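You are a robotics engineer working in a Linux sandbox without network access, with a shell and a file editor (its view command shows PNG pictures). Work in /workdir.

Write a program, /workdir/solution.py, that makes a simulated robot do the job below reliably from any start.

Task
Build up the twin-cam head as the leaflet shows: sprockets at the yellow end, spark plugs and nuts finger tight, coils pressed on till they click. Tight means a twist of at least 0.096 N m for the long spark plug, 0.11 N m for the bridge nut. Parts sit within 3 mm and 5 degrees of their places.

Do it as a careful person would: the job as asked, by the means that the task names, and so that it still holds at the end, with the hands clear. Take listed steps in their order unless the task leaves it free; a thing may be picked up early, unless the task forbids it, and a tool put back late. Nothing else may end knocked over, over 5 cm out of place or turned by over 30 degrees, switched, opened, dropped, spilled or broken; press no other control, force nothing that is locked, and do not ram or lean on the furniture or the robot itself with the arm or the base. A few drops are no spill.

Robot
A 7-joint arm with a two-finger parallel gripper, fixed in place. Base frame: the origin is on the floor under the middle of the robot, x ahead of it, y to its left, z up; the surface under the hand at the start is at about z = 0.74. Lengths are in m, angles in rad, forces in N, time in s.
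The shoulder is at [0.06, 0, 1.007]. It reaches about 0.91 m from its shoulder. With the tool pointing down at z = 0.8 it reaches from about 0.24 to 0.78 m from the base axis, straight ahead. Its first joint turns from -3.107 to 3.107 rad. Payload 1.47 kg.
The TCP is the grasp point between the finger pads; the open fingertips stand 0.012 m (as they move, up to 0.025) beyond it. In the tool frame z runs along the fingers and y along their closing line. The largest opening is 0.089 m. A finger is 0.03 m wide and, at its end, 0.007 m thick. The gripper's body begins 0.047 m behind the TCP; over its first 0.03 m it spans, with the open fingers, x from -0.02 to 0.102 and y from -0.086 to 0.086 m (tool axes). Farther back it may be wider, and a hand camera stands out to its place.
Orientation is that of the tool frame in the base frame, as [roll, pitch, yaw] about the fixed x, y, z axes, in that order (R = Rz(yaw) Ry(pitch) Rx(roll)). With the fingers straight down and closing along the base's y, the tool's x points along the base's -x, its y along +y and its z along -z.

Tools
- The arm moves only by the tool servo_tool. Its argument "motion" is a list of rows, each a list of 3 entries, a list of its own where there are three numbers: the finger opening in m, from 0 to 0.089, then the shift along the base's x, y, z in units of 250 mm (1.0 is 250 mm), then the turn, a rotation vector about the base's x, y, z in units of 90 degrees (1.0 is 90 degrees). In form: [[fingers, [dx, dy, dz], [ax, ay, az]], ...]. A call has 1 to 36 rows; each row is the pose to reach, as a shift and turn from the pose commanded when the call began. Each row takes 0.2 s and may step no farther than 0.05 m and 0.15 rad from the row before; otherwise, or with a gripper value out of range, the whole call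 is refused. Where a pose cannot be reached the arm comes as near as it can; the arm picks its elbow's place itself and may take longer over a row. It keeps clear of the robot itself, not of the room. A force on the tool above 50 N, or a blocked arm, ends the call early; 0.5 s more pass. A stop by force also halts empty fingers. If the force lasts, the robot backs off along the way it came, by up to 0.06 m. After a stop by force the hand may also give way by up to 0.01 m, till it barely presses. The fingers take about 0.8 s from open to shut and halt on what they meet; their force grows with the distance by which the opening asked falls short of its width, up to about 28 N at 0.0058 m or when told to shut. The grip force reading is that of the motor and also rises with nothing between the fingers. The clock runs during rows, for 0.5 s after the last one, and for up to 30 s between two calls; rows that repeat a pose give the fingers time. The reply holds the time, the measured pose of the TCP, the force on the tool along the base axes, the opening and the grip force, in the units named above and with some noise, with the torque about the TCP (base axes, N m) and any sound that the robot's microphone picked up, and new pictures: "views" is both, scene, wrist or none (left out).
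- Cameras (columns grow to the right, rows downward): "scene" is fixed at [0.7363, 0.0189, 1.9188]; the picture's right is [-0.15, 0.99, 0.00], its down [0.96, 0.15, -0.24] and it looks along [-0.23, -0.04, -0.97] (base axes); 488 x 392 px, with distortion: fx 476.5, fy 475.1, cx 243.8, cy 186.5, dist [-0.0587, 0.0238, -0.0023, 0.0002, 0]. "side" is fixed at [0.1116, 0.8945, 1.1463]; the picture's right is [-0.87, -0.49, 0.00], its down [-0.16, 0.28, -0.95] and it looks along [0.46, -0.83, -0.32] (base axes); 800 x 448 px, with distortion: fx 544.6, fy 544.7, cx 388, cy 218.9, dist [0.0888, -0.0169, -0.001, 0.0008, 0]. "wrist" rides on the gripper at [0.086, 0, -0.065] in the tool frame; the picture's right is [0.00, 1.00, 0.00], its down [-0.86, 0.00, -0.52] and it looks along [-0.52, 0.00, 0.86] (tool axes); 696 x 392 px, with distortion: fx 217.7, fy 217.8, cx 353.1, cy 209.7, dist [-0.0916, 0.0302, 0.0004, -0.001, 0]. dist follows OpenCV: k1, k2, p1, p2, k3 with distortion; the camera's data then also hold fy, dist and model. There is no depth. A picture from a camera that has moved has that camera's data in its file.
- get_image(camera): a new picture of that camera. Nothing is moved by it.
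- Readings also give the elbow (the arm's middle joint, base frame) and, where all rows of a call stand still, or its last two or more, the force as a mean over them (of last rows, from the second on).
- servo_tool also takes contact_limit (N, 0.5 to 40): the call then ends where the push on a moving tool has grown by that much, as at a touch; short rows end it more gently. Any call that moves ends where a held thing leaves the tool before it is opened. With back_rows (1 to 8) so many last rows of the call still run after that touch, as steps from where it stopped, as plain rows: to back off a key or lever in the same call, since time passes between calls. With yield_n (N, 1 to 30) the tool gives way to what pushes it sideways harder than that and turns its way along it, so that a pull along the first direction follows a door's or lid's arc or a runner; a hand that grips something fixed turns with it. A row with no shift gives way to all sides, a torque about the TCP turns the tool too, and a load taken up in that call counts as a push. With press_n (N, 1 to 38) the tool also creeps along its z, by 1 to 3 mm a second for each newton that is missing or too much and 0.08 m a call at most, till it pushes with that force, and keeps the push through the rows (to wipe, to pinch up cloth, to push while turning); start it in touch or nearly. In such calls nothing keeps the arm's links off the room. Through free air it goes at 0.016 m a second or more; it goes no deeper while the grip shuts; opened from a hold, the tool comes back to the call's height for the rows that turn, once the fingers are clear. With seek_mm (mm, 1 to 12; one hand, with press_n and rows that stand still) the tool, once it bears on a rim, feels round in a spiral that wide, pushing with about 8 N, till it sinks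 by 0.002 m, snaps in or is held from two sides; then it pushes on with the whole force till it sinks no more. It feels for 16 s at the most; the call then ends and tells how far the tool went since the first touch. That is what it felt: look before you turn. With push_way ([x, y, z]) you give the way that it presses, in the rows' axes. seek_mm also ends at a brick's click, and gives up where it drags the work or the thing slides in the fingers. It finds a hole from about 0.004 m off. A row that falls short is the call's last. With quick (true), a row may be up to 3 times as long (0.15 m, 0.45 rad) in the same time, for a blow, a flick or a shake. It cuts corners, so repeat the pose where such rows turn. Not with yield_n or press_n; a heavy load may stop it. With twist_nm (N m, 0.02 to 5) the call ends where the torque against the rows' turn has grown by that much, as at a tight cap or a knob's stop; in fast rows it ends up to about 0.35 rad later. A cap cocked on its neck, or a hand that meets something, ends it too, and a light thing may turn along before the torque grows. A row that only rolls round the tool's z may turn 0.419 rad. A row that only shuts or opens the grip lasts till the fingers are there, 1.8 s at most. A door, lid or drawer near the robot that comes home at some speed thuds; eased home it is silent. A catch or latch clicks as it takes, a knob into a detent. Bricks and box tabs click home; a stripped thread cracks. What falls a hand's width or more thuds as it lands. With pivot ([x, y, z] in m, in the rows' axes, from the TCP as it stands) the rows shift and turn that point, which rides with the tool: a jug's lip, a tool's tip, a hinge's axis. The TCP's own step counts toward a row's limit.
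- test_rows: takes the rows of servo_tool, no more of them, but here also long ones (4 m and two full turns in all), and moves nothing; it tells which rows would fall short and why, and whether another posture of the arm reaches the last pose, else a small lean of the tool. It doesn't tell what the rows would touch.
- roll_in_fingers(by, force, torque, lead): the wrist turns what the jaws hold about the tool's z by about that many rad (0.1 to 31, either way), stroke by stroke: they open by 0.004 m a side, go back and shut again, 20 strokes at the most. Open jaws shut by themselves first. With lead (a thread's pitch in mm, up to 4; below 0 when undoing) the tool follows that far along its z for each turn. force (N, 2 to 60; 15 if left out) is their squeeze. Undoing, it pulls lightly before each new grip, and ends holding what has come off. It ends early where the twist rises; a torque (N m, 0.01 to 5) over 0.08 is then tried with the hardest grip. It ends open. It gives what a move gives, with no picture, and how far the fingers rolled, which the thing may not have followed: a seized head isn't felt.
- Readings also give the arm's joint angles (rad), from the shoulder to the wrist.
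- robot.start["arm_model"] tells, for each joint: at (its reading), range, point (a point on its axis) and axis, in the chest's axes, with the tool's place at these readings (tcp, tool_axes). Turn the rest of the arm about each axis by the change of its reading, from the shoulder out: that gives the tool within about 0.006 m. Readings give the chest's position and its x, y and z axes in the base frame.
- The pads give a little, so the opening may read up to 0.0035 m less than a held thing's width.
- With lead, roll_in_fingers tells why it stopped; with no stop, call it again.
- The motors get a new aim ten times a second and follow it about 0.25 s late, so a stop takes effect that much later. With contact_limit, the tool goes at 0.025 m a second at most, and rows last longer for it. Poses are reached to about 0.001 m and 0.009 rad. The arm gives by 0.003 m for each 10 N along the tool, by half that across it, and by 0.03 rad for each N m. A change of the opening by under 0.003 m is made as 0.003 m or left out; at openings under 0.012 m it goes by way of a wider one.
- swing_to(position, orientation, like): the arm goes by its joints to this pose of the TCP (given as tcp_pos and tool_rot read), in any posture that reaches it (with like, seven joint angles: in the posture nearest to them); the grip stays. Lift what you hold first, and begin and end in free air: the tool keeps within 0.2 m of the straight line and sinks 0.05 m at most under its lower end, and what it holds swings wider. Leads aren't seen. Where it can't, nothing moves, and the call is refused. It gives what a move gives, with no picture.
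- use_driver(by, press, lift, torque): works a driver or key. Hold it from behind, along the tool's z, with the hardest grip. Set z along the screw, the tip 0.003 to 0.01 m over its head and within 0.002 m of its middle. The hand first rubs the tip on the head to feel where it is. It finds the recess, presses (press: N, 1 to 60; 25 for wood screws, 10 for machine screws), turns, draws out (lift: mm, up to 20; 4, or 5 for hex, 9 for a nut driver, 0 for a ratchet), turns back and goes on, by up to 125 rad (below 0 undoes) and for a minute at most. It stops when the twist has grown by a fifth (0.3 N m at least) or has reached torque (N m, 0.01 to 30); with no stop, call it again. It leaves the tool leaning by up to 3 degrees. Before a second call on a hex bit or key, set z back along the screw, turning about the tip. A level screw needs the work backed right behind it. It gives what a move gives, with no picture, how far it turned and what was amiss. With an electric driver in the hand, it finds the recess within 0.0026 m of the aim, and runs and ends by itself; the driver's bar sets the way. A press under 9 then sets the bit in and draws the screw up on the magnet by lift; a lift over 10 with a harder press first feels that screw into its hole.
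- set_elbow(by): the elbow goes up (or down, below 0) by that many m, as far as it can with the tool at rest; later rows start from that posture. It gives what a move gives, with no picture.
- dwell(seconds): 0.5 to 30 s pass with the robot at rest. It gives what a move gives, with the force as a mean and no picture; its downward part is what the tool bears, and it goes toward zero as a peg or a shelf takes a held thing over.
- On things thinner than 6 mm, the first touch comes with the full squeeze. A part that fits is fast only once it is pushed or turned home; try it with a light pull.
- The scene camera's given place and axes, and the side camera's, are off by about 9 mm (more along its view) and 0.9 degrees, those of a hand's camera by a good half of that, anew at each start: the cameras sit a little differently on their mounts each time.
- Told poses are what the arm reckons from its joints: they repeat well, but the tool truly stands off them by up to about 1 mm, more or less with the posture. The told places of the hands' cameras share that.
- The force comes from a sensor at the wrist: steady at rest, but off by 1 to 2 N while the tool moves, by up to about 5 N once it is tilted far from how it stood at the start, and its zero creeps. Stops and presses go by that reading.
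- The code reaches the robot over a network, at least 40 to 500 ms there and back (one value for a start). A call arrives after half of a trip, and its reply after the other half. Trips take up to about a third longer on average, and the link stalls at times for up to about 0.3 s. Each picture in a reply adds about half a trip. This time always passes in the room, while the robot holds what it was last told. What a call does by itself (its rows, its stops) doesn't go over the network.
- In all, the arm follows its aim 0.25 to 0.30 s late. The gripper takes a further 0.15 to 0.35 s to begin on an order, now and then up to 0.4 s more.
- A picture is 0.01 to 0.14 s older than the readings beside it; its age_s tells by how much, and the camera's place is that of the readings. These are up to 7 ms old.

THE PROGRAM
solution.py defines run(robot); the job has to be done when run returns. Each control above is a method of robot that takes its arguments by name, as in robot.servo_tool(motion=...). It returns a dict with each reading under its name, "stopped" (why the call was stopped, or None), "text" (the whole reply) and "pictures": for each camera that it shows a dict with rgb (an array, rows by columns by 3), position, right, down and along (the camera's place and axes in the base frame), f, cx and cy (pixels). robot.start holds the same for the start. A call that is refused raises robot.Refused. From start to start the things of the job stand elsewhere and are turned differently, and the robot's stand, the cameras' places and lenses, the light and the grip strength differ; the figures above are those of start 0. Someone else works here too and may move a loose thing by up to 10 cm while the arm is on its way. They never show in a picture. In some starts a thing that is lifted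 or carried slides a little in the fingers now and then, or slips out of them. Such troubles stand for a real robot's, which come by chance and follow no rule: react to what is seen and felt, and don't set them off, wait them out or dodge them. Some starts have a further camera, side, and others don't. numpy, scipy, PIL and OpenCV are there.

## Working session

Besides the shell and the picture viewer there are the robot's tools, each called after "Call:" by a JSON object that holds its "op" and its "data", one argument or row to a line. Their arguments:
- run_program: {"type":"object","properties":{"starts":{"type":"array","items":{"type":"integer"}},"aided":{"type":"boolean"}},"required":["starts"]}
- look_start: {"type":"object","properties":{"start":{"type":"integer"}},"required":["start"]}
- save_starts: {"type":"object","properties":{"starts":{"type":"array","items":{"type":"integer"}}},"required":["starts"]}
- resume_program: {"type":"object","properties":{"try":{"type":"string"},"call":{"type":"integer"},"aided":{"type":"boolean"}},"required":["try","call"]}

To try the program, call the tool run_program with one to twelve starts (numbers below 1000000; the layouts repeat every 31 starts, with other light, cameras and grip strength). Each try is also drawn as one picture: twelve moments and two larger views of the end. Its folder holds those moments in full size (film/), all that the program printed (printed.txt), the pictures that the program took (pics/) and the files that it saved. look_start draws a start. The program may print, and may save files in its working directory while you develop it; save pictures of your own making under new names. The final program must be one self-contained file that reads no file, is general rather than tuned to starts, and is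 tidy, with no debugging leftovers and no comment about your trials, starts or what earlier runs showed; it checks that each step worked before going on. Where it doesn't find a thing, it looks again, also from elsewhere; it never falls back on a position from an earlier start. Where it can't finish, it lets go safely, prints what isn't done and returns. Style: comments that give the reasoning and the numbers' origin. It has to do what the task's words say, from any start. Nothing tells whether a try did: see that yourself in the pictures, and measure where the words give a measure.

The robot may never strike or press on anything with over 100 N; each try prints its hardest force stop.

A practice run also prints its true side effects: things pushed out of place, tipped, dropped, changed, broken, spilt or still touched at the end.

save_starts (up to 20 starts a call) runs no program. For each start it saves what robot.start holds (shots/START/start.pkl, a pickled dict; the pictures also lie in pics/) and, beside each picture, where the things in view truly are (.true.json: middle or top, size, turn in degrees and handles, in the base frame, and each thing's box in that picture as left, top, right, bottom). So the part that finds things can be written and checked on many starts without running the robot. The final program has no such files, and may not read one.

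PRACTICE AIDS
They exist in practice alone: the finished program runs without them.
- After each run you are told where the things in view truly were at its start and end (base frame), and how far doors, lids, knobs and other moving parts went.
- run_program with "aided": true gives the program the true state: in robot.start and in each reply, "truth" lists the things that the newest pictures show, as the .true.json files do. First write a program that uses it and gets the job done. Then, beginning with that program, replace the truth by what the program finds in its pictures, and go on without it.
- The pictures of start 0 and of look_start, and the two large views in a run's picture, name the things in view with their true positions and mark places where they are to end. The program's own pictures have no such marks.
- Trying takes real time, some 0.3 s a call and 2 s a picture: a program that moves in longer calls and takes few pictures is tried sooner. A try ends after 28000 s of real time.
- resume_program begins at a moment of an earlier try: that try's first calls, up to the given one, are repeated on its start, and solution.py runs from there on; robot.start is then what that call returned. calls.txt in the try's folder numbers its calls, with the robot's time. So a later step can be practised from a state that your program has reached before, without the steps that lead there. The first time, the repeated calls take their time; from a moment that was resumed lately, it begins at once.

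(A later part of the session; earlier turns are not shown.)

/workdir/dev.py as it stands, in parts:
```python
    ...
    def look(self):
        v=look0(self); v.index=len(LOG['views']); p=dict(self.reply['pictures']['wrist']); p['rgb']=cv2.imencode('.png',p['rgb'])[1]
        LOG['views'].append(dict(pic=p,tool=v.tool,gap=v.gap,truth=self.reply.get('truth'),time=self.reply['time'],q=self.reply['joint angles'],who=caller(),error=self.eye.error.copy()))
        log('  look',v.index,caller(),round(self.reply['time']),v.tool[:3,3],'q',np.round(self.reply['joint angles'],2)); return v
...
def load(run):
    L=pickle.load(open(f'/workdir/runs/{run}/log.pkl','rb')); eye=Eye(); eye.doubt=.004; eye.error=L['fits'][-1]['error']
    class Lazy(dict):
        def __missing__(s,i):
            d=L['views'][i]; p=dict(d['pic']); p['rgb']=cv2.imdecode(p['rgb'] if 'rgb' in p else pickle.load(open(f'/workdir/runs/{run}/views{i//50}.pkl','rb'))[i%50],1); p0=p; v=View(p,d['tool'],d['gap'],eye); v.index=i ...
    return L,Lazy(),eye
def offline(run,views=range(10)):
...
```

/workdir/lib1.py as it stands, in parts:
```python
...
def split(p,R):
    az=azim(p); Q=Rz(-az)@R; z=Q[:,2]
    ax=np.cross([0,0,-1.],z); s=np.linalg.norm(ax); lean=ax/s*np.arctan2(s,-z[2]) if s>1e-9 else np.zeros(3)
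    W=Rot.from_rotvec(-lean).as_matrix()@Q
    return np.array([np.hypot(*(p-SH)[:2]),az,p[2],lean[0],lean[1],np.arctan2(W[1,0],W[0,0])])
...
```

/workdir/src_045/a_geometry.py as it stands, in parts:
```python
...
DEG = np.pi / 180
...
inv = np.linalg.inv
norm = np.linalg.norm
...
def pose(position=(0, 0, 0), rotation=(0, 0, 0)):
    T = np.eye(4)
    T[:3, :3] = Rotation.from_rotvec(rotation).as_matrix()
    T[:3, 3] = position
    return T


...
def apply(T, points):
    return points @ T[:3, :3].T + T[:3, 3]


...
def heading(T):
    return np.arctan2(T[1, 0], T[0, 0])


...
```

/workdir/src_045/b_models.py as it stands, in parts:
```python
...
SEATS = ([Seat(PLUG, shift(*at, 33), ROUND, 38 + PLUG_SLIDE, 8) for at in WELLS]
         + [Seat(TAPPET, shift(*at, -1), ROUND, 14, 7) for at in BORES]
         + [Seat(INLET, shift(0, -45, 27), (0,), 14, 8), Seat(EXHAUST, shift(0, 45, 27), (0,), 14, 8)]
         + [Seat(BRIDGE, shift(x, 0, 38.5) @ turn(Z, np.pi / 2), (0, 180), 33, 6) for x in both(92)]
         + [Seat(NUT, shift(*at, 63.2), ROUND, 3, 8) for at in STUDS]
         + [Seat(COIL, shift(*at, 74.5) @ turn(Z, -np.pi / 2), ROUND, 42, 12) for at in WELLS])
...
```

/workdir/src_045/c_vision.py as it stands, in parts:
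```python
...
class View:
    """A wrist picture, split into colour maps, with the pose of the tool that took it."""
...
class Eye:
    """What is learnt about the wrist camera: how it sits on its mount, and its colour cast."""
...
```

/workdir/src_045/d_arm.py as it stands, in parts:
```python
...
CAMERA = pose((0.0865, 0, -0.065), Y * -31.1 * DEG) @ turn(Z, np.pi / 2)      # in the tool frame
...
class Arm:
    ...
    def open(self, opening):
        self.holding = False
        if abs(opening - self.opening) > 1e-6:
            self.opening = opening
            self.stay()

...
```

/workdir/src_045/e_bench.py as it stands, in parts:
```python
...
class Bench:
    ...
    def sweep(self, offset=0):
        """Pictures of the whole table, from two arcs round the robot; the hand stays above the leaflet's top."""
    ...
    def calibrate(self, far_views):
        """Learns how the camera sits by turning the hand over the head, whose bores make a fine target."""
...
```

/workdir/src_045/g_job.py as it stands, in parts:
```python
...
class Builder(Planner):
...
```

Call:
{"op": "run_program", "data": {
  "starts": [26,27,28,29,30]
}}

```text
start 26: the program ran to its end; ended at 2750 s after 1184 calls; force stops 0; side effects: none; picture: runs/046_start26/film.png
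truly, at the start (base frame, m): bucket tappet middle [0.692, 0.195, 0.753], turned -134.0 degrees; bucket tappet middle [0.638, 0.096, 0.753], turned 131.0 degrees; bucket tappet middle [0.405, 0.276, 0.753], turned 179.0 degrees; bucket tappet middle [0.362, 0.41, 0.753], turned 172.0 degrees; bucket tappet middle [0.69, 0.347, 0.753], turned 60.0 degrees; bucket tappet middle [0.619, 0.347, 0.761], turned -132.0 degrees; bucket tappet middle [0.675, -0.026, 0.753], turned 119.0 degrees; bucket tappet middle [0.36, 0.264, 0.753], turned 90.0 degrees; inlet camshaft middle [0.542, -0.33, 0.783], turned -88.0 degrees; exhaust camshaft middle [0.632, -0.318, 0.783], turned -88.0 degrees; cam bridge middle [0.38, 0.158, 0.752], turned 25.0 degrees; cam bridge middle [0.504, 0.409, 0.752], turned -90.0 degrees; long spark plug middle [0.405, -0.266, 0.788], turned -87.0 degrees; long spark plug middle [0.408, -0.326, 0.788], turned -87.0 degrees; pencil coil middle [0.393, -0.389, 0.764], turned 136.0 degrees; pencil coil middle [0.39, -0.511, 0.754], turned 105.0 degrees
truly, at the end (base frame, m): bucket tappet middle [0.565, -0.028, 0.819], turned -166.0 degrees; bucket tappet middle [0.475, -0.028, 0.819], turned 114.0 degrees; bucket tappet middle [0.565, -0.072, 0.819], turned 133.0 degrees; bucket tappet middle [0.565, 0.008, 0.819], turned -173.0 degrees; bucket tappet middle [0.565, -0.108, 0.819], turned -39.0 degrees; bucket tappet middle [0.475, 0.008, 0.819], turned 54.0 degrees; bucket tappet middle [0.475, -0.108, 0.819], turned -110.0 degrees; bucket tappet middle [0.475, -0.072, 0.819], turned 45.0 degrees; inlet camshaft middle [0.475, -0.069, 0.847], turned -90.0 degrees; exhaust camshaft middle [0.565, -0.06, 0.847], turned -90.0 degrees; cam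 bridge middle [0.521, 0.042, 0.86], turned -90.0 degrees; cam bridge middle [0.52, -0.143, 0.86], turned -90.0 degrees; long spark plug middle [0.52, -0.01, 0.848], turned -43.0 degrees; long spark plug middle [0.52, -0.09, 0.848], turned -57.0 degrees; pencil coil middle [0.514, -0.01, 0.894], turned -90.0 degrees; pencil coil middle [0.514, -0.09, 0.894], turned -90.0 degrees
tappet: it slipped out of the fingers
tappet: it slipped out of the fingers
tappet: it slipped out of the fingers
bridge: it slipped out of the fingers
coil: it slipped out of the fingers
The head is built up.

start 27: the program ran to its end; ended at 2474 s after 921 calls; force stops 0; side effects: none; picture: runs/046_start27/film.png
truly, at the start (base frame, m): bucket tappet middle [0.389, 0.338, 0.753], turned -145.0 degrees; bucket tappet middle [0.658, 0.291, 0.753], turned -161.0 degrees; bucket tappet middle [0.292, 0.364, 0.753], turned -170.0 degrees; bucket tappet middle [0.667, 0.203, 0.753], turned -84.0 degrees; bucket tappet middle [0.304, 0.074, 0.753], turned 177.0 degrees; bucket tappet middle [0.343, 0.138, 0.753], turned -141.0 degrees; bucket tappet middle [0.479, 0.489, 0.753], turned 107.0 degrees; bucket tappet middle [0.691, 0.375, 0.753], turned -12.0 degrees; inlet camshaft middle [0.47, -0.334, 0.783], turned -93.0 degrees; exhaust camshaft middle [0.61, -0.434, 0.768], turned 114.0 degrees; cam bridge middle [0.37, 0.505, 0.752], turned -117.0 degrees; cam bridge middle [0.363, 0.243, 0.752], turned -98.0 degrees; long spark plug middle [0.335, -0.18, 0.788], turned -82.0 degrees; long spark plug middle [0.344, -0.24, 0.788], turned -82.0 degrees; pencil coil middle [0.266, -0.349, 0.754], turned 102.0 degrees; pencil coil middle [0.33, -0.448, 0.754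], turned 79.0 degrees
truly, at the end (base frame, m): bucket tappet middle [0.425, -0.023, 0.819], turned 170.0 degrees; bucket tappet middle [0.515, -0.023, 0.819], turned 169.0 degrees; bucket tappet middle [0.425, 0.057, 0.819], turned 68.0 degrees; bucket tappet middle [0.425, -0.058, 0.819], turned -70.0 degrees; bucket tappet middle [0.425, 0.022, 0.819], turned 130.0 degrees; bucket tappet middle [0.515, 0.022, 0.819], turned -142.0 degrees; bucket tappet middle [0.515, 0.058, 0.819], turned 136.0 degrees; bucket tappet middle [0.515, -0.059, 0.819], turned -117.0 degrees; inlet camshaft middle [0.425, -0.018, 0.847], turned -90.0 degrees; exhaust camshaft middle [0.515, -0.01, 0.847], turned -90.0 degrees; cam bridge middle [0.47, -0.093, 0.86], turned -90.0 degrees; cam bridge middle [0.47, 0.092, 0.86], turned -90.0 degrees; long spark plug middle [0.47, 0.04, 0.848], turned -51.0 degrees; long spark plug middle [0.47, -0.04, 0.848], turned -37.0 degrees; pencil coil middle [0.463, 0.04, 0.894], turned -90.0 degrees; pencil coil middle [0.463, -0.04, 0.894], turned -90.0 degrees
tappet: the tappet is not where it was expected
The head is built up.

start 28: the program ran to its end; ended at 1993 s after 890 calls; force stops 0; side effects: none; picture: runs/046_start28/film.png
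truly, at the start (base frame, m): bucket tappet middle [0.577, 0.027, 0.753], turned 121.0 degrees; bucket tappet middle [0.626, 0.25, 0.753], turned 153.0 degrees; bucket tappet middle [0.238, 0.294, 0.753], turned -104.0 degrees; bucket tappet middle [0.579, 0.113, 0.753], turned 3.0 degrees; bucket tappet middle [0.482, 0.421, 0.753], turned 105.0 degrees; bucket tappet middle [0.517, -0.213, 0.753], turned 126.0 degrees; bucket tappet middle [0.321, 0.322, 0.753], turned 33.0 degrees; bucket tappet middle [0.655, 0.347, 0.753], turned 165.0 degrees; inlet camshaft middle [0.429, -0.394, 0.783], turned -87.0 degrees; exhaust camshaft middle [0.519, -0.38, 0.783], turned -87.0 degrees; cam bridge middle [0.236, 0.051, 0.752], turned -165.0 degrees; cam bridge middle [0.307, 0.184, 0.752], turned -81.0 degrees; long spark plug middle [0.233, -0.235, 0.788], turned -82.0 degrees; long spark plug middle [0.241, -0.294, 0.788], turned -82.0 degrees; pencil coil middle [0.286, -0.342, 0.76], turned 68.0 degrees; pencil coil middle [0.287, -0.505, 0.754], turned -117.0 degrees
truly, at the end (base frame, m): bucket tappet middle [0.375, -0.028, 0.819], turned 90.0 degrees; bucket tappet middle [0.465, -0.072, 0.819], turned 123.0 degrees; bucket tappet middle [0.375, -0.108, 0.819], turned 95.0 degrees; bucket tappet middle [0.465, -0.028, 0.819], turned -46.0 degrees; bucket tappet middle [0.465, -0.108, 0.819], turned -15.0 degrees; bucket tappet middle [0.375, -0.072, 0.819], turned 156.0 degrees; bucket tappet middle [0.375, 0.008, 0.819], turned -102.0 degrees; bucket tappet middle [0.465, 0.008, 0.819], turned -150.0 degrees; inlet camshaft middle [0.375, -0.068, 0.847], turned -90.0 degrees; exhaust camshaft middle [0.465, -0.06, 0.847], turned -90.0 degrees; cam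 bridge middle [0.421, -0.142, 0.86], turned 90.0 degrees; cam bridge middle [0.421, 0.041, 0.86], turned -90.0 degrees; long spark plug middle [0.42, -0.01, 0.848], turned -22.0 degrees; long spark plug middle [0.42, -0.09, 0.848], turned -37.0 degrees; pencil coil middle [0.414, -0.01, 0.894], turned -89.0 degrees; pencil coil middle [0.414, -0.092, 0.894], turned -74.0 degrees
tappet: the tappet is not where it was expected
The head is built up.

start 29: the program ran to its end; ended at 2527 s after 1050 calls; force stops 0; side effects: none; picture: runs/046_start29/film.png
truly, at the start (base frame, m): bucket tappet middle [0.81, 0.204, 0.753], turned 88.0 degrees; bucket tappet middle [0.68, 0.359, 0.753], turned 39.0 degrees; bucket tappet middle [0.456, 0.123, 0.753], turned 96.0 degrees; bucket tappet middle [0.536, 0.367, 0.753], turned 79.0 degrees; bucket tappet middle [0.343, -0.033, 0.753], turned 43.0 degrees; bucket tappet middle [0.399, -0.015, 0.753], turned 132.0 degrees; bucket tappet middle [0.436, 0.434, 0.753], turned -121.0 degrees; bucket tappet middle [0.494, 0.272, 0.753], turned 63.0 degrees; inlet camshaft middle [0.544, -0.399, 0.783], turned -87.0 degrees; exhaust camshaft middle [0.712, -0.424, 0.768], turned 149.0 degrees; cam bridge middle [0.372, 0.182, 0.752], turned 94.0 degrees; cam bridge middle [0.634, -0.073, 0.752], turned -173.0 degrees; long spark plug middle [0.412, -0.294, 0.788], turned -87.0 degrees; long spark plug middle [0.416, -0.354, 0.788], turned -87.0 degrees; pencil coil middle [0.346, -0.458, 0.759], turned -177.0 degrees; pencil coil middle [0.467, -0.546, 0.755], turned -83.0 degrees
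truly, at the end (base frame, m): bucket tappet middle [0.475, -0.158, 0.819], turned 56.0 degrees; bucket tappet middle [0.565, -0.158, 0.819], turned -62.0 degrees; bucket tappet middle [0.565, -0.079, 0.819], turned 81.0 degrees; bucket tappet middle [0.565, -0.122, 0.819], turned 35.0 degrees; bucket tappet middle [0.475, -0.078, 0.819], turned 41.0 degrees; bucket tappet middle [0.565, -0.043, 0.819], turned -123.0 degrees; bucket tappet middle [0.475, -0.042, 0.819], turned 119.0 degrees; bucket tappet middle [0.475, -0.122, 0.819], turned 36.0 degrees; inlet camshaft middle [0.475, -0.118, 0.847], turned -90.0 degrees; exhaust camshaft middle [0.565, -0.11, 0.847], turned -90.0 degrees; cam bridge middle [0.52, -0.008, 0.86], turned 90.0 degrees; cam bridge middle [0.52, -0.193, 0.86], turned -90.0 degrees; long spark plug middle [0.52, -0.06, 0.848], turned -43.0 degrees; long spark plug middle [0.52, -0.14, 0.848], turned -56.0 degrees; pencil coil middle [0.514, -0.06, 0.894], turned -90.0 degrees; pencil coil middle [0.514, -0.14, 0.894], turned -90.0 degrees
tappet: it slipped out of the fingers
tappet: it slipped out of the fingers
The head is built up.

start 30: the program ran to its end; ended at 2074 s after 891 calls; force stops 0; side effects: none; picture: runs/046_start30/film.png
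truly, at the start (base frame, m): bucket tappet middle [0.76, 0.395, 0.753], turned 7.0 degrees; bucket tappet middle [0.415, 0.366, 0.753], turned 103.0 degrees; bucket tappet middle [0.586, 0.404, 0.753], turned 122.0 degrees; bucket tappet middle [0.729, 0.127, 0.753], turned 28.0 degrees; bucket tappet middle [0.44, 0.191, 0.753], turned -85.0 degrees; bucket tappet middle [0.523, 0.418, 0.753], turned 30.0 degrees; bucket tappet middle [0.448, 0.067, 0.753], turned -74.0 degrees; bucket tappet middle [0.703, -0.027, 0.753], turned -106.0 degrees; inlet camshaft middle [0.6, -0.369, 0.783], turned -85.0 degrees; exhaust camshaft middle [0.689, -0.353, 0.783], turned -85.0 degrees; cam bridge middle [0.418, 0.129, 0.752], turned -89.0 degrees; cam bridge middle [0.472, 0.247, 0.752], turned -84.0 degrees; long spark plug middle [0.442, -0.211, 0.788], turned -96.0 degrees; long spark plug middle [0.435, -0.271, 0.788], turned -96.0 degrees; pencil coil middle [0.458, -0.405, 0.762], turned -53.0 degrees; pencil coil middle [0.431, -0.458, 0.754], turned -9.0 degrees
truly, at the end (base frame, m): bucket tappet middle [0.615, -0.108, 0.819], turned -92.0 degrees; bucket tappet middle [0.525, 0.008, 0.819], turned -17.0 degrees; bucket tappet middle [0.615, 0.008, 0.819], turned 153.0 degrees; bucket tappet middle [0.615, -0.072, 0.819], turned -2.0 degrees; bucket tappet middle [0.525, -0.072, 0.819], turned -116.0 degrees; bucket tappet middle [0.525, -0.108, 0.819], turned 61.0 degrees; bucket tappet middle [0.525, -0.028, 0.819], turned -29.0 degrees; bucket tappet middle [0.615, -0.028, 0.819], turned -122.0 degrees; inlet camshaft middle [0.525, -0.068, 0.847], turned -90.0 degrees; exhaust camshaft middle [0.615, -0.059, 0.847], turned -90.0 degrees; cam bridge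 middle [0.571, 0.043, 0.86], turned -90.0 degrees; cam bridge middle [0.57, -0.142, 0.86], turned -90.0 degrees; long spark plug middle [0.57, -0.01, 0.848], turned -66.0 degrees; long spark plug middle [0.57, -0.09, 0.848], turned -82.0 degrees; pencil coil middle [0.564, -0.01, 0.894], turned -90.0 degrees; pencil coil middle [0.564, -0.09, 0.894], turned -90.0 degrees
tappet: the tappet has been moved
The head is built up.
```

```bash
cd /workdir; tail -75 runs/046_start28/calls.txt | awk '{printf "%s:%s:%s  ", $1,$2,substr($4,1,5)}'; echo; python3 - <<'E'
import glob,re,cv2,numpy as np,json
run='046_start28'
fs=sorted(glob.glob(f'/workdir/runs/{run}/pics/*_wrist.png'),key=lambda f:int(re.findall(r'(\d+)_wrist',f)[0]))
ims=[]
for f in fs[-20:]:
    im=cv2.imread(f)[20:380,130:570].copy(); cv2.putText(im,f.split('/')[-1],(5,20),0,0.7,(0,255,255),2); ims.append(im)
cv2.imwrite('/tmp/e1.png',np.vstack([np.hstack(ims[i:i+4]) for i in range(0,20,4)]))
print(open(fs[-1].replace('.png','.json')).read()[:900])
E
```

```text
816:1861.7:servo  817:1863.5:servo  818:1864.8:servo  819:1865.8:servo  820:1866.8:servo  821:1867.8:servo  822:1869.3:servo  823:1870.9:servo  824:1872.5:servo  825:1875.1:servo  826:1875.9:servo  827:1877.3:servo  828:1881.2:swing  829:1882.5:servo  830:1883.3:servo  831:1885.2:servo  832:1888.8:servo  833:1892.0:servo  834:1893.7:servo  835:1895.3:servo  836:1896.3:servo  837:1897.2:servo  838:1898.2:servo  839:1899.4:servo  840:1901.0:servo  841:1902.6:servo  842:1905.1:servo  843:1905.9:servo  844:1907.4:servo  845:1911.2:swing  846:1912.6:servo  847:1913.3:servo  848:1915.6:servo  849:1919.2:servo  850:1922.1:servo  851:1923.9:servo  852:1925.7:servo  853:1927.4:servo  854:1929.2:servo  855:1931.0:servo  856:1935.4:servo  857:1936.1:servo  858:1937.6:servo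  859:1941.4:swing  860:1942.8:servo  861:1943.6:servo  862:1945.9:servo  863:1946.7:servo  864:1948.9:servo  865:1949.7:servo  866:1951.8:servo  867:1953.0:swing  868:1955.2:servo  869:1955.9:servo  870:1958.2:servo  871:1961.0:swing  872:1962.3:servo  873:1963.1:servo  874:1964.7:servo  875:1965.4:servo  876:1967.8:servo  877:1969.9:swing  878:1971.5:servo  879:1972.2:servo  880:1973.7:servo  881:1977.6:swing  882:1979.7:servo  883:1980.5:servo  884:1982.6:servo  885:1985.3:swing  886:1986.9:servo  887:1987.7:servo  888:1989.2:servo  889:1990.0:servo  890:1992.5:servo  
{"position": [0.4652, -0.2462, 1.0139], "right": [-0.4106, -0.6768, -0.611], "down": [-0.9118, 0.3056, 0.2743], "along": [0.0011, 0.6697, -0.7426], "f": 217.7, "cx": 353.1, "cy": 209.7, "fy": 217.8, "dist": [-0.0916, 0.0302, 0.0004, -0.001, 0], "model": "radial", "age_s": 0.032}
```

View /tmp/e1.png

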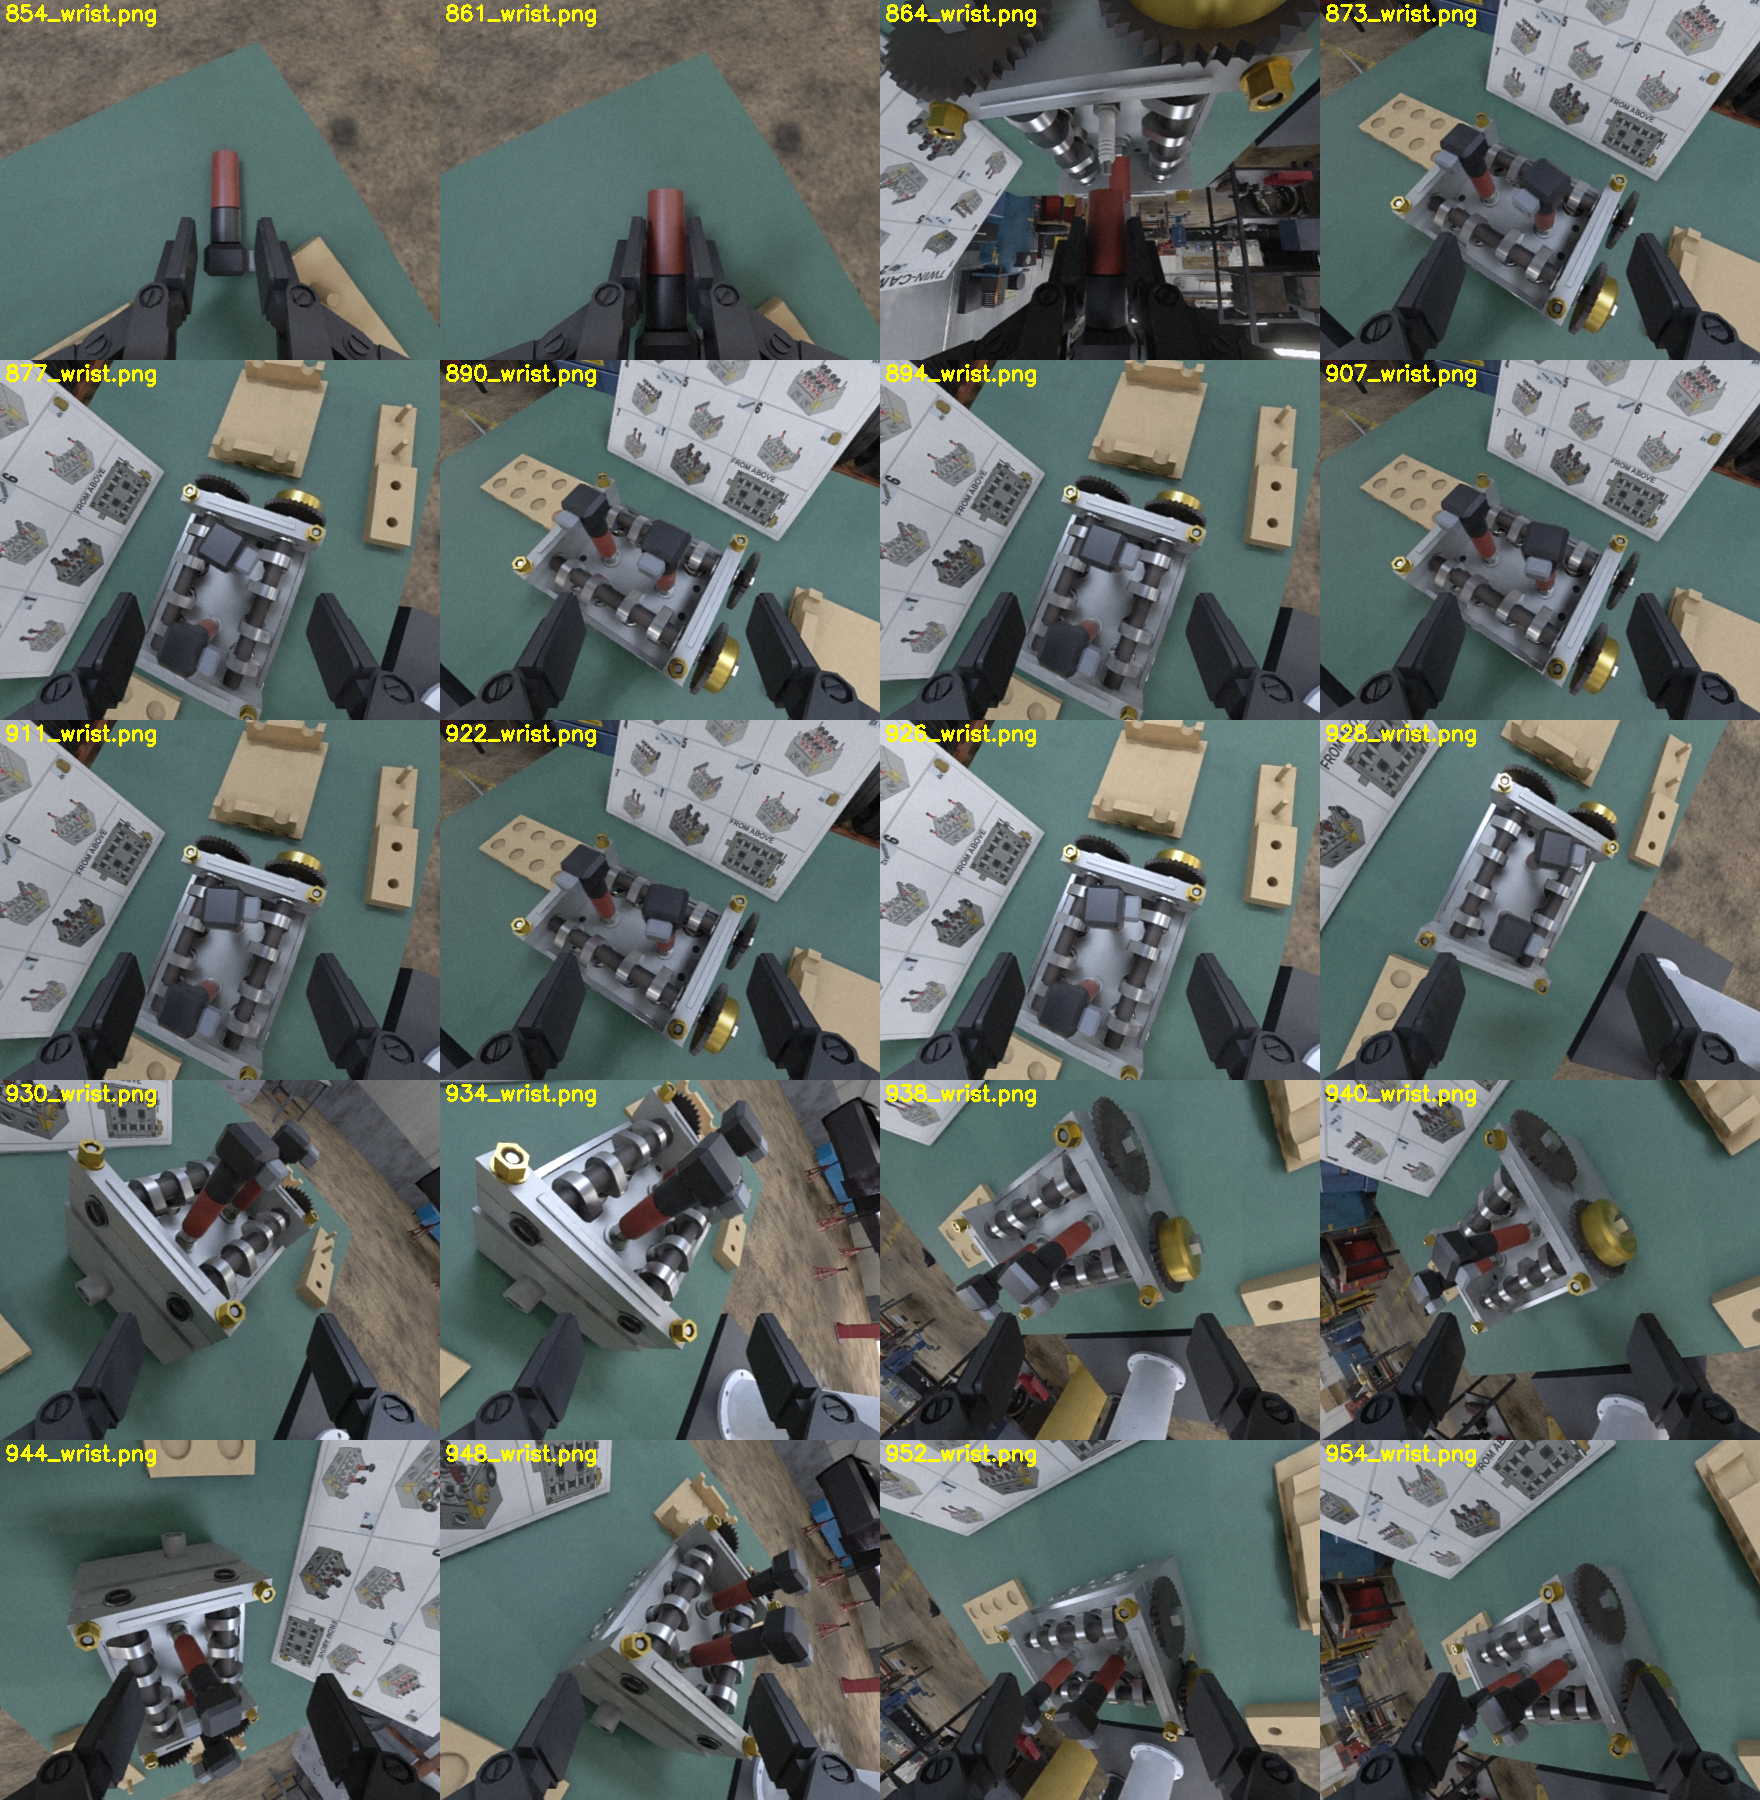

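```bash
cd /workdir && cat wrapper.py | head -120; sed -n 1,60p d1.py; grep -n "line_up" runs/043_start101/log.txt | head; ls d*.py | tr '\n' ' '; grep -l "STANDING_COIL" d*.py
```

```text
import sys; sys.path.insert(0,'/workdir')
import dev
def run(robot): dev.main(robot)
from dev import *
import collections
def state(run,k=-1):
    b,L,V=offline(run)
    b.things=[Thing(kind_of(n),T,None if s is None else SEATS[s]) for n,T,s in L['states'][k]]
    return b,L,V
if __name__=='__main__':
  for run,part,si in (('022_start4',BRIDGE,13),('022_start6',TAPPET,9)):
    b,L,V=state(run)
    print(run,'head',b.head.pose[:3,3],heading(b.head.pose)/DEG)
    for t in b.things:
        if not t.seat: print('  ',show(t))
    th=b.loose(part)[0]
    G=grips_for(th)
    c=collections.Counter()
    for g in G:
        T=th.pose@g.tool
        r=(in_reach(T),in_reach(raised(T,40)),in_reach(T@shift(z=-60)))
        gap=b.room(T,g.width+g.spare,b.obstacles(th)+th.solids,60)[0] if all(r) else None
        c[r]+=1
        if all(r): print('   hand',np.round(T[:3,2],2),'twist',round(twist(T)/DEG),'mounts',g.mounts,'gap',round(gap*1000,1),'cost',round(g.cost,2))
    print(c)
581:  look 158 line_up 1820 [0.5136 0.0528 0.9811] q [-0.43 -0.46  0.52  2.7  -0.73  0.1   2.24]
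582:  look 159 line_up 1824 [0.5045 0.0447 0.9736] q [-1.16 -0.72  0.95  2.74 -1.16 -0.58  1.04]
583:  fit 304 line_up coil [158, 159] [0.5703 0.0403 0.8948] d [-0.5  0.5 -0.8] [0.1 0.5 0. ] share 0.65
586:  look 160 line_up 1860 [0.5134 0.0531 0.9811] q [-0.64 -0.56  0.88  2.75  0.12  0.04  1.6 ]
587:  look 161 line_up 1865 [0.5052 0.0447 0.974 ] q [-0.74 -0.52  0.72  2.86 -0.62 -0.36  0.44]
588:  fit 307 line_up coil [160, 161] [0.5701 0.0396 0.8951] d [ 0.1 -0.  -0.5] [0.3 0.4 0. ] share 0.75
591:  look 162 line_up 1892 [0.5131 0.0524 0.9812] q [-0.4  -0.45  0.49  2.7  -0.76  0.1   2.26]
592:  look 163 line_up 1896 [0.5053 0.0448 0.973 ] q [-1.21 -0.76  0.99  2.75 -1.15 -0.62  1.05]
593:  fit 310 line_up coil [162, 163] [0.57   0.0396 0.8954] d [-0.4 -0.3 -1. ] [ 0.   0.4 -0. ] share 0.68
600:  look 164 line_up 1919 [0.5135 0.0531 0.9811] q [-0.46 -0.47  0.57  2.71 -0.64  0.08  2.16]
d1.py d10.py d11.py d12.py d13.py d14.py d15.py d16.py d17.py d18.py d19.py d2.py d20.py d21.py d22.py d23.py d24.py d25.py d26.py d27.py d28.py d29.py d3.py d30.py d31.py d32.py d33.py d34.py d35.py d36.py d37.py d38.py d4.py d5.py d6.py d6b.py d7.py d8.py d9.py data.py dev.py 
```

```bash
cd /workdir && cat dev.py | cut -c1-260; sed -n 578,612p runs/043_start101/log.txt | cut -c1-220; ls runs | grep -E '^0(3[1-9]|4)' | tr '\n' ' '
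```

```text
"""development harness: logs views and fits"""
import sys,pickle,time,traceback,resource
sys.path.insert(0,'/workdir')
import numpy as np, core, cv2
from core import *
np.set_printoptions(precision=4,suppress=True,linewidth=170)
LOG=dict(views=[],fits=[]); F=None
def log(*a):
    print(*a,file=F,flush=True)
def caller():
    f=sys._getframe(2)
    while f.f_code.co_name in('look','move','g','look_at','<listcomp>','travel','look_round'): f=f.f_back
    return f.f_code.co_name
def kindname(kind):
    n=[n for n,v in vars(core).items() if v is kind]
    return n[0] if n else 'F_'+[n for n,v in vars(core).items() if v is kind.part][0]
def kind_of(name): return FALLEN[getattr(core,name[2:])] if name[:2]=='F_' else getattr(core,name)
def install(robot):
    global F
    F=open('log.txt','w')
    look0=Arm.view
    def look(self):
        v=look0(self); v.index=len(LOG['views']); p=dict(self.reply['pictures']['wrist']); p['rgb']=cv2.imencode('.png',p['rgb'])[1]
        LOG['views'].append(dict(pic=p,tool=v.tool,gap=v.gap,truth=self.reply.get('truth'),time=self.reply['time'],q=self.reply['joint angles'],who=caller(),error=self.eye.error.copy()))
        log('  look',v.index,caller(),round(self.reply['time']),v.tool[:3,3],'q',np.round(self.reply['joint angles'],2)); return v
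    Arm.view=look
    fit0=core.fit
    def fit(kind,T,views,loose=None,axes=None,obstacles=(),**k):
        k.update(loose=loose,axes=axes,obstacles=obstacles)
        T2,share=fit0(kind,T,views,**k); f=sys._getframe(1)
        while f.f_code.co_name in('matched','<genexpr>','<listcomp>','g'): f=f.f_back
        who=f.f_code.co_name
        LOG['fits'].append(dict(kind=kindname(kind),T0=T.copy(),T=T2.copy(),views=[v.index for v in views],share=share,who=who,k={a:b for a,b in k.items() if a!='carried'},error=views[0].eye.error.copy()))
        if who not in('take_stock','examine','check_grip') or who=='examine' and share>.4 and kind.part not in(INLET,EXHAUST): log('  fit',len(LOG['fits'])-1,who,kind.name,[v.index for v in views],T2[:3,3],'d',np.round((T2-T)[:3,3]*1000,1),np.round(spin(T,T2)/
        return T2,share
    core.fit=fit
    note0=Arm.note
    def note(self,r):
        if r['stopped'] or 'out of reach' in r['text'] or 'heard' in r['text']:
            log('  stop',sys._getframe(3).f_code.co_name,round(r['time']),r['tcp_pos'],'F',r['wrist_force'],'Tz',r['ft_torque'][2],'g',r['finger_gap'],r['stopped'],extra(r))
        elif sys._getframe(3).f_code.co_name=='stroke': log('   stroke',round(r['time']),r['tcp_pos'],'F',r['wrist_force'],'T',r['ft_torque'],'g',r['finger_gap'],'q7',r['joint angles'][6])
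        return note0(self,r)
    Arm.note=note
    sw=robot.swing_to
    def swing_to(**k):
        try: return sw(**k)
        except robot.Refused as e: log('  REFUSED',e,np.round(k['position'],3),np.round(k.get('like',0),2)); raise
    robot.swing_to=swing_to
def extra(o):
    return [l[:200] for l in o['text'].split('\n') if l.split(':')[0] not in ('time','tcp_pos','tool_rot','wrist_force','ft_torque','finger_gap','grasp_force','joint angles','elbow','chest position','chest axes',"joints allow a turn about the tool's z of") and
def save():
    pics=[v['pic'].pop('rgb') for v in LOG['views']]
    for i in range(0,len(pics),50): pickle.dump(pics[i:i+50],open(f'views{i//50}.pkl','wb'))
    pickle.dump(LOG,open('log.pkl','wb'))
def load(run):
    L=pickle.load(open(f'/workdir/runs/{run}/log.pkl','rb')); eye=Eye(); eye.doubt=.004; eye.error=L['fits'][-1]['error']
    class Lazy(dict):
        def __missing__(s,i):
            d=L['views'][i]; p=dict(d['pic']); p['rgb']=cv2.imdecode(p['rgb'] if 'rgb' in p else pickle.load(open(f'/workdir/runs/{run}/views{i//50}.pkl','rb'))[i%50],1); p0=p; v=View(p,d['tool'],d['gap'],eye); v.index=i; v.truth=d['truth']; v.pic=p0; s[i]=v; 
    return L,Lazy(),eye
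def offline(run,views=range(10)):
    L,V,eye=load(run)
    class FakeArm: pass
    a=FakeArm(); a.eye=eye; a.gap=.089; a.tool=V[0].tool; b=Builder(a)
    T=[f for f in L['fits'] if f['who']=='calibrate'][-1]['T']; b.table=T[2,3]-.08
    import re; hd=float(re.search(r'table \S+ head \[.*?\] (\S+)',open(f'/workdir/runs/{run}/log.txt').read())[1])
    b.head=Thing(HEAD,T if abs(wrapped(heading(T)-hd*DEG))<1 else T@turn(Z,np.pi))
    if views: b.take_stock([V[i] for i in views])
    return b,L,V
def show(th): return f"{kindname(th.kind)} {np.round(th.pose[:3,3],4)} z{np.round(th.pose[:3,2],2)} x{np.round(th.pose[:3,0],2)}"+(f' seat {SEATS.index(th.seat)}' if th.seat else '')
def trace(cls,*names):
    for n in names:
        def wrapit(f,n=n):
            def g(self,*a,**k):
                t=time.time(); arm=getattr(self,'arm',self); lab=''
                if a and isinstance(a[0],Seat): lab=f'{SEATS.index(a[0])} {a[0].part.name}'
                if a and isinstance(a[0],Thing): lab=show(a[0])
                if n=='search': lab=a[0].name+' '+(show(a[1]) if len(a)>1 else '')
                if n=='put_down': lab=f'{np.round(a[0][:3,3],3)} z{np.round(a[0][:3,2],2)}'
                if n=='take': T=a[0].pose@a[1].tool; lab+=f' hand{np.round(T[:3,2],2)} twist {twist(T)/DEG:.0f} mounts {a[1].mounts}'
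                if n in('fill','take','free_hand','put_down','search','examine'): log('>>',n,lab,round(arm.reply['time']))
                if n=='check_grip': before=self.grip; nf=len(LOG['fits'])
                try: r=f(self,*a,**k)
                except (Trouble,Missing) as e:
                    if not getattr(e,'shown',0): log('!! TROUBLE',n,e,round(arm.reply['time'])); e.shown=1
                    raise
                except Exception: log(traceback.format_exc()); raise
                if n=='take_stock':
                    for th in self.things: log('   ',th.kind.name,th.pose[:3,3],round(heading(th.pose@inv(th.kind.stance))/DEG))
                if n=='check_grip' and len(LOG['fits'])>nf:
                    fs=LOG['fits'][nf:]; D=self.grip.tool@inv(before.tool)
                    log('   grip',fs[0]['views'],'kept',round(fs[0]['share'],2),'best',round(max(x['share'] for x in fs[1:]),2),'gap',arm.gap,'' if self.grip is before else f'CHANGED {np.round(D[:3,3]*1000,1)} {np.round(spin(pose(),D)/DEG,1)}')
                if n=='examine': log('   found',show(a[0]),round(a[0].share,2))
                if n=='calibrate': log('eye',arm.eye.error,'table',round(self.table,4),'head',self.head.pose[:3,3],round(heading(self.head.pose)/DEG,2))
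                if n in('shut','insert','screw','stay') and (n!='stay' or 'press_n' in k): log('  ',n,k or '',arm.tool[:3,3],'gap',arm.gap,'F',arm.reply['wrist_force'],'T',arm.reply['ft_torque'],round(a[0].rolled,2) if n=='screw' else '',extra(arm.reply))
                if n=='fill': log('   real',round(time.time()-t),'rss',resource.getrusage(0).ru_maxrss//1024); LOG.setdefault('states',[]).append([(kindname(t.kind),t.pose.copy(),t.seat and SEATS.index(t.seat)) for t in self.things])
                return r
            return g
        setattr(cls,n,wrapit(getattr(cls,n)))
def main(robot,job=None):
    install(robot); trace(Builder,'fill','bring','finish','take','free_hand','put_down','take_stock','calibrate','insert','screw','search','examine','check_grip'); trace(Arm,'shut','stay')
    try: (job or core.run)(robot)
    except Exception: log(traceback.format_exc()); raise
    finally: save()
   grip [157] kept 0.85 best 0.88 gap 0.022 
  stop feel 1807 [0.569, 0.0604, 0.884] F [-0.7, 1.2, 1.8] Tz 0.02 g 0.022 stopped in row 16: the force on the tool changed by as much as was asked; the commanded pose now lies on the row's line, as far along as the tool
   insert  [0.569  0.0604 0.884 ] gap 0.0344 F [-0.3, 1.7, 1.0] T [-0.05, 0.01, 0.03]  ['mean force: [-0.36, 1.63, 1.29]']
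  look 158 line_up 1820 [0.5136 0.0528 0.9811] q [-0.43 -0.46  0.52  2.7  -0.73  0.1   2.24]
  look 159 line_up 1824 [0.5045 0.0447 0.9736] q [-1.16 -0.72  0.95  2.74 -1.16 -0.58  1.04]
  fit 304 line_up coil [158, 159] [0.5703 0.0403 0.8948] d [-0.5  0.5 -0.8] [0.1 0.5 0. ] share 0.65
  fit 305 adopt coil [158, 159] [0.5701 0.0404 0.8958] d [-0.2  0.1  1. ] [-0.2 -0.  -1.9] share 0.76
  fit 306 adopt coil [158, 159] [0.5701 0.0404 0.8958] d [-0.  0.  0.] [ 0.  -0.  -0.2] share 0.75
  look 160 line_up 1860 [0.5134 0.0531 0.9811] q [-0.64 -0.56  0.88  2.75  0.12  0.04  1.6 ]
  look 161 line_up 1865 [0.5052 0.0447 0.974 ] q [-0.74 -0.52  0.72  2.86 -0.62 -0.36  0.44]
  fit 307 line_up coil [160, 161] [0.5701 0.0396 0.8951] d [ 0.1 -0.  -0.5] [0.3 0.4 0. ] share 0.75
  fit 308 adopt coil [160, 161] [0.5701 0.0396 0.8952] d [-0.1  0.   0.1] [-0.  -0.   1.5] share 0.77
  fit 309 adopt coil [160, 161] [0.57   0.0396 0.8952] d [-0.  0.  0.] [ 0.  0. -0.] share 0.77
  look 162 line_up 1892 [0.5131 0.0524 0.9812] q [-0.4  -0.45  0.49  2.7  -0.76  0.1   2.26]
  look 163 line_up 1896 [0.5053 0.0448 0.973 ] q [-1.21 -0.76  0.99  2.75 -1.15 -0.62  1.05]
  fit 310 line_up coil [162, 163] [0.57   0.0396 0.8954] d [-0.4 -0.3 -1. ] [ 0.   0.4 -0. ] share 0.68
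  fit 311 adopt coil [162, 163] [0.5701 0.0397 0.8954] d [ 0.1  0.1 -0.1] [ 0.1 -0.1  1.7] share 0.69
  fit 312 adopt coil [162, 163] [0.5701 0.0397 0.8954] d [ 0. -0.  0.] [-0. -0. -0.] share 0.69
  stop feel 1907 [0.571, 0.0392, 0.9663] F [-0.5, 0.6, 1.2] Tz 0.0 g 0.0 stopped in row 10: the force on the tool changed by as much as was asked; the commanded pose now lies on the row's line, as far along as the tool g
   stay {'press_n': 15} [0.572  0.0395 0.9664] gap 0.0 F [-3.1, 0.5, 15.2] T [-0.1, 0.21, 0.0]  ['mean force: [-2.59, 0.52, 12.44]']
  stop stay 1911 [0.5718, 0.0398, 0.965] F [-8.0, 0.0, 23.2] Tz 0.0 g 0.0 None ['mean force: [-6.07, 0.25, 21.49]', 'heard: snap']
   stay {'press_n': 23} [0.5718 0.0398 0.965 ] gap 0.0 F [-8.0, 0.0, 23.2] T [-0.12, 0.42, 0.0]  ['mean force: [-6.07, 0.25, 21.49]', 'heard: snap']
  look 164 line_up 1919 [0.5135 0.0531 0.9811] q [-0.46 -0.47  0.57  2.71 -0.64  0.08  2.16]
  look 165 line_up 1924 [0.506  0.0442 0.973 ] q [-1.14 -0.69  0.94  2.76 -1.11 -0.56  0.97]
  fit 313 line_up coil [164, 165] [0.5701 0.0401 0.8945] d [-0.   0.4 -0.9] [ 0.   0.2 -0. ] share 0.7
  fit 314 adopt coil [164, 165] [0.5701 0.0401 0.8945] d [ 0. -0. -0.] [-0.  -0.  -0.1] share 0.69
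  fit 315 adopt coil [164, 165] [0.5701 0.0401 0.8945] d [-0.  0.  0.] [-0.  0. -0.] share 0.69
  look 166 look_over 1931 [ 0.4851 -0.0001  0.962 ] q [-0.   -0.45  0.    2.71  0.    0.34  0.  ]
  fit 316 look_over head [166] [ 0.5698 -0.0002  0.8211] d [-0.4  0.2 -0. ] [0.  0.  0.5] share 0.68
   real 304 rss 403
>> fill 19 coil 1931
  look 167 locate 1940 [ 0.4788 -0.4719  0.8347] q [-0.82  0.47 -0.02  2.06  0.03  0.06 -0.03]
  look 168 locate 1943 [ 0.4931 -0.4459  0.8152] q [ 0.08  0.76 -0.87  2.16 -0.06 -0.16  0.17]
  look 169 locate 1947 [ 0.4639 -0.499   0.827 ] q [-1.58  0.7   0.68  1.84  0.13  0.42 -0.16]
  fit 317 locate coil [167, 168, 169] [ 0.5069 -0.5007  0.7542] d [-0.  -0.1 -0.6] [ 0.1  0.4 -0.1] share 0.85
031_start39 031_start41 031_start45 031_start48 031_start50 031_start62 031_start63 031_start64 032_start65 032_start66 033_start67 033_start68 033_start69 033_start70 033_start71 033_start72 033_start73 033_start74 034_start69 035_start69 035_start73 035_start75 035_start76 035_start77 035_start78 035_start79 035_start80 036_start81 036_start82 036_start93 036_start94 036_start95 036_start96 036_start97 036_start98 037_start100 037_start101 037_start102 037_start103 037_start104 037_start105 037_start94 037_start99 038_start101 039_start101 040_start101 041_start101 042_start106 043_start101 043_start104 043_start106 043_start107 043_start108 043_start109 043_start110 043_start111 044_start108 044_start110 045_start21 045_start22 045_start23 045_start24 045_start25 046_start26 046_start27 046_start28 046_start29 046_start30 
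```

```bash
cd /workdir; cat > d39.py <<'E'
"""data set of coil-on-head pictures"""
from dev import *
import glob,re,json,os
D=[]
for path in sorted(glob.glob('runs/03[13567]_*')+glob.glob('runs/043_*')):
    run=os.path.basename(path)
    try: b,L,V=offline(run,views=None)
    except Exception as e: print(run,'skip',e); continue
    idx=[i for i,v in enumerate(L['views']) if v['who']=='line_up']
    for i,j in zip(idx[::2],idx[1::2]):
        f=[f for f in L['fits'] if f['views']==[i,j]]
        if not f: continue
        T=f[-1]['T']
        tr=[t for t in (L['views'][i]['truth'] or [])+(L['views'][j]['truth'] or []) if 'coil' in t['name'] and norm(np.array(t['middle'])-T[:3,3])<.025]
        if not tr: continue
        D.append(dict(run=run,pics=[(V[k].pic,V[k].tool,V[k].gap) for k in (i,j)],error=b.arm.eye.error.copy(),head=b.head.pose,T0=f[0]['T0'],est=T,truth=tr[0]))
print(len(D),D[0]['truth'])
# unaided runs: redo the calibration from their pictures
for path in sorted(glob.glob('runs/04[56]_*')):
    run=os.path.basename(path)
    fs=sorted(glob.glob(f'{path}/pics/*_wrist.png'),key=lambda f:int(re.findall(r'(\d+)_wrist',f)[0]))
    def rec(f):
        p=json.load(open(f.replace('.png','.json'))); p['rgb']=cv2.imread(f)[...,::-1].copy()
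        C=pose(p['position']); C[:3,:3]=Rotation.from_matrix(np.transpose([p[k] for k in('right','down','along')])).as_matrix()
        return p,C@inv(CAMERA),.089
    if int(re.findall(r'(\d+)_wrist',fs[0])[0])==0: fs=fs[1:]
    class A: pass
    a=A(); a.eye=Eye(); it=iter(fs); a.look=lambda: View(*rec(next(it)),a.eye); a.tool=pose((.4,.1,1))
    b=Builder(a); b.travel=lambda *x,**k:None; b.look_at=lambda *x,**k:a.look()
    b.calibrate(b.sweep())
    R=[rec(f) for f in fs[-50:]]; n=0
    for r1,r2 in zip(R,R[1:]):
        for s in SEATS[18:]:
            goal=b.head.pose@s.pose; P=apply(goal,.03*Z)
            ok=[norm(np.cross(P-r[0]['position'],r[0]['along']))<.008 and norm(P-r[0]['position'])<.23 for r in (r1,r2)]
            if all(ok) and apply(inv(goal),np.array(r1[0]['position']))[1]>apply(inv(goal),np.array(r2[0]['position']))[1]:
                D.append(dict(run=run,pics=[r1,r2],error=a.eye.error.copy(),head=b.head.pose,T0=goal,est=None,truth=None)); n+=1
    print(run,b.head.pose[:3,3],round(heading(b.head.pose)/DEG,1),n)
for d in D:
    d['pics']=[(dict(p,rgb=cv2.imencode('.png',p['rgb'])[1]),t,g) for p,t,g in d['pics']]
pickle.dump(D,open('/workdir/coils.pkl','wb'))
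E
time python3 d39.py 2>&1 | tail -20
```

```text
Traceback (most recent call last):
  File "/workdir/d39.py", line 14, in <module>
    tr=[t for t in (L['views'][i]['truth'] or [])+(L['views'][j]['truth'] or []) if 'coil' in t['name'] and norm(np.array(t['middle'])-T[:3,3])<.025]
                                                                                                                          ~^^^^^^^^^^
KeyError: 'middle'
real	0m0.916s
user	0m0.693s
sys	0m0.159s
```

```bash
cd /workdir && python3 -c "
import pickle
L=pickle.load(open('runs/043_start101/log.pkl','rb'))
print([t for t in L['views'][160]['truth'] if 'coil' in t['name']])"
```

```text
[{'name': 'pencil coil', 'centre': [0.564, 0.042, 0.895], 'size': [0.032, 0.043, 0.094], 'yaw': -117.0, 'tilt': 0, 'foot_top_z': [0.848, 0.942]}, {'name': 'pencil coil', 'centre': [0.509, -0.494, 0.754], 'size': [0.032, 0.043, 0.094], 'yaw': 161.0, 'tilt': 86, 'foot_top_z': [0.735, 0.773]}]
```

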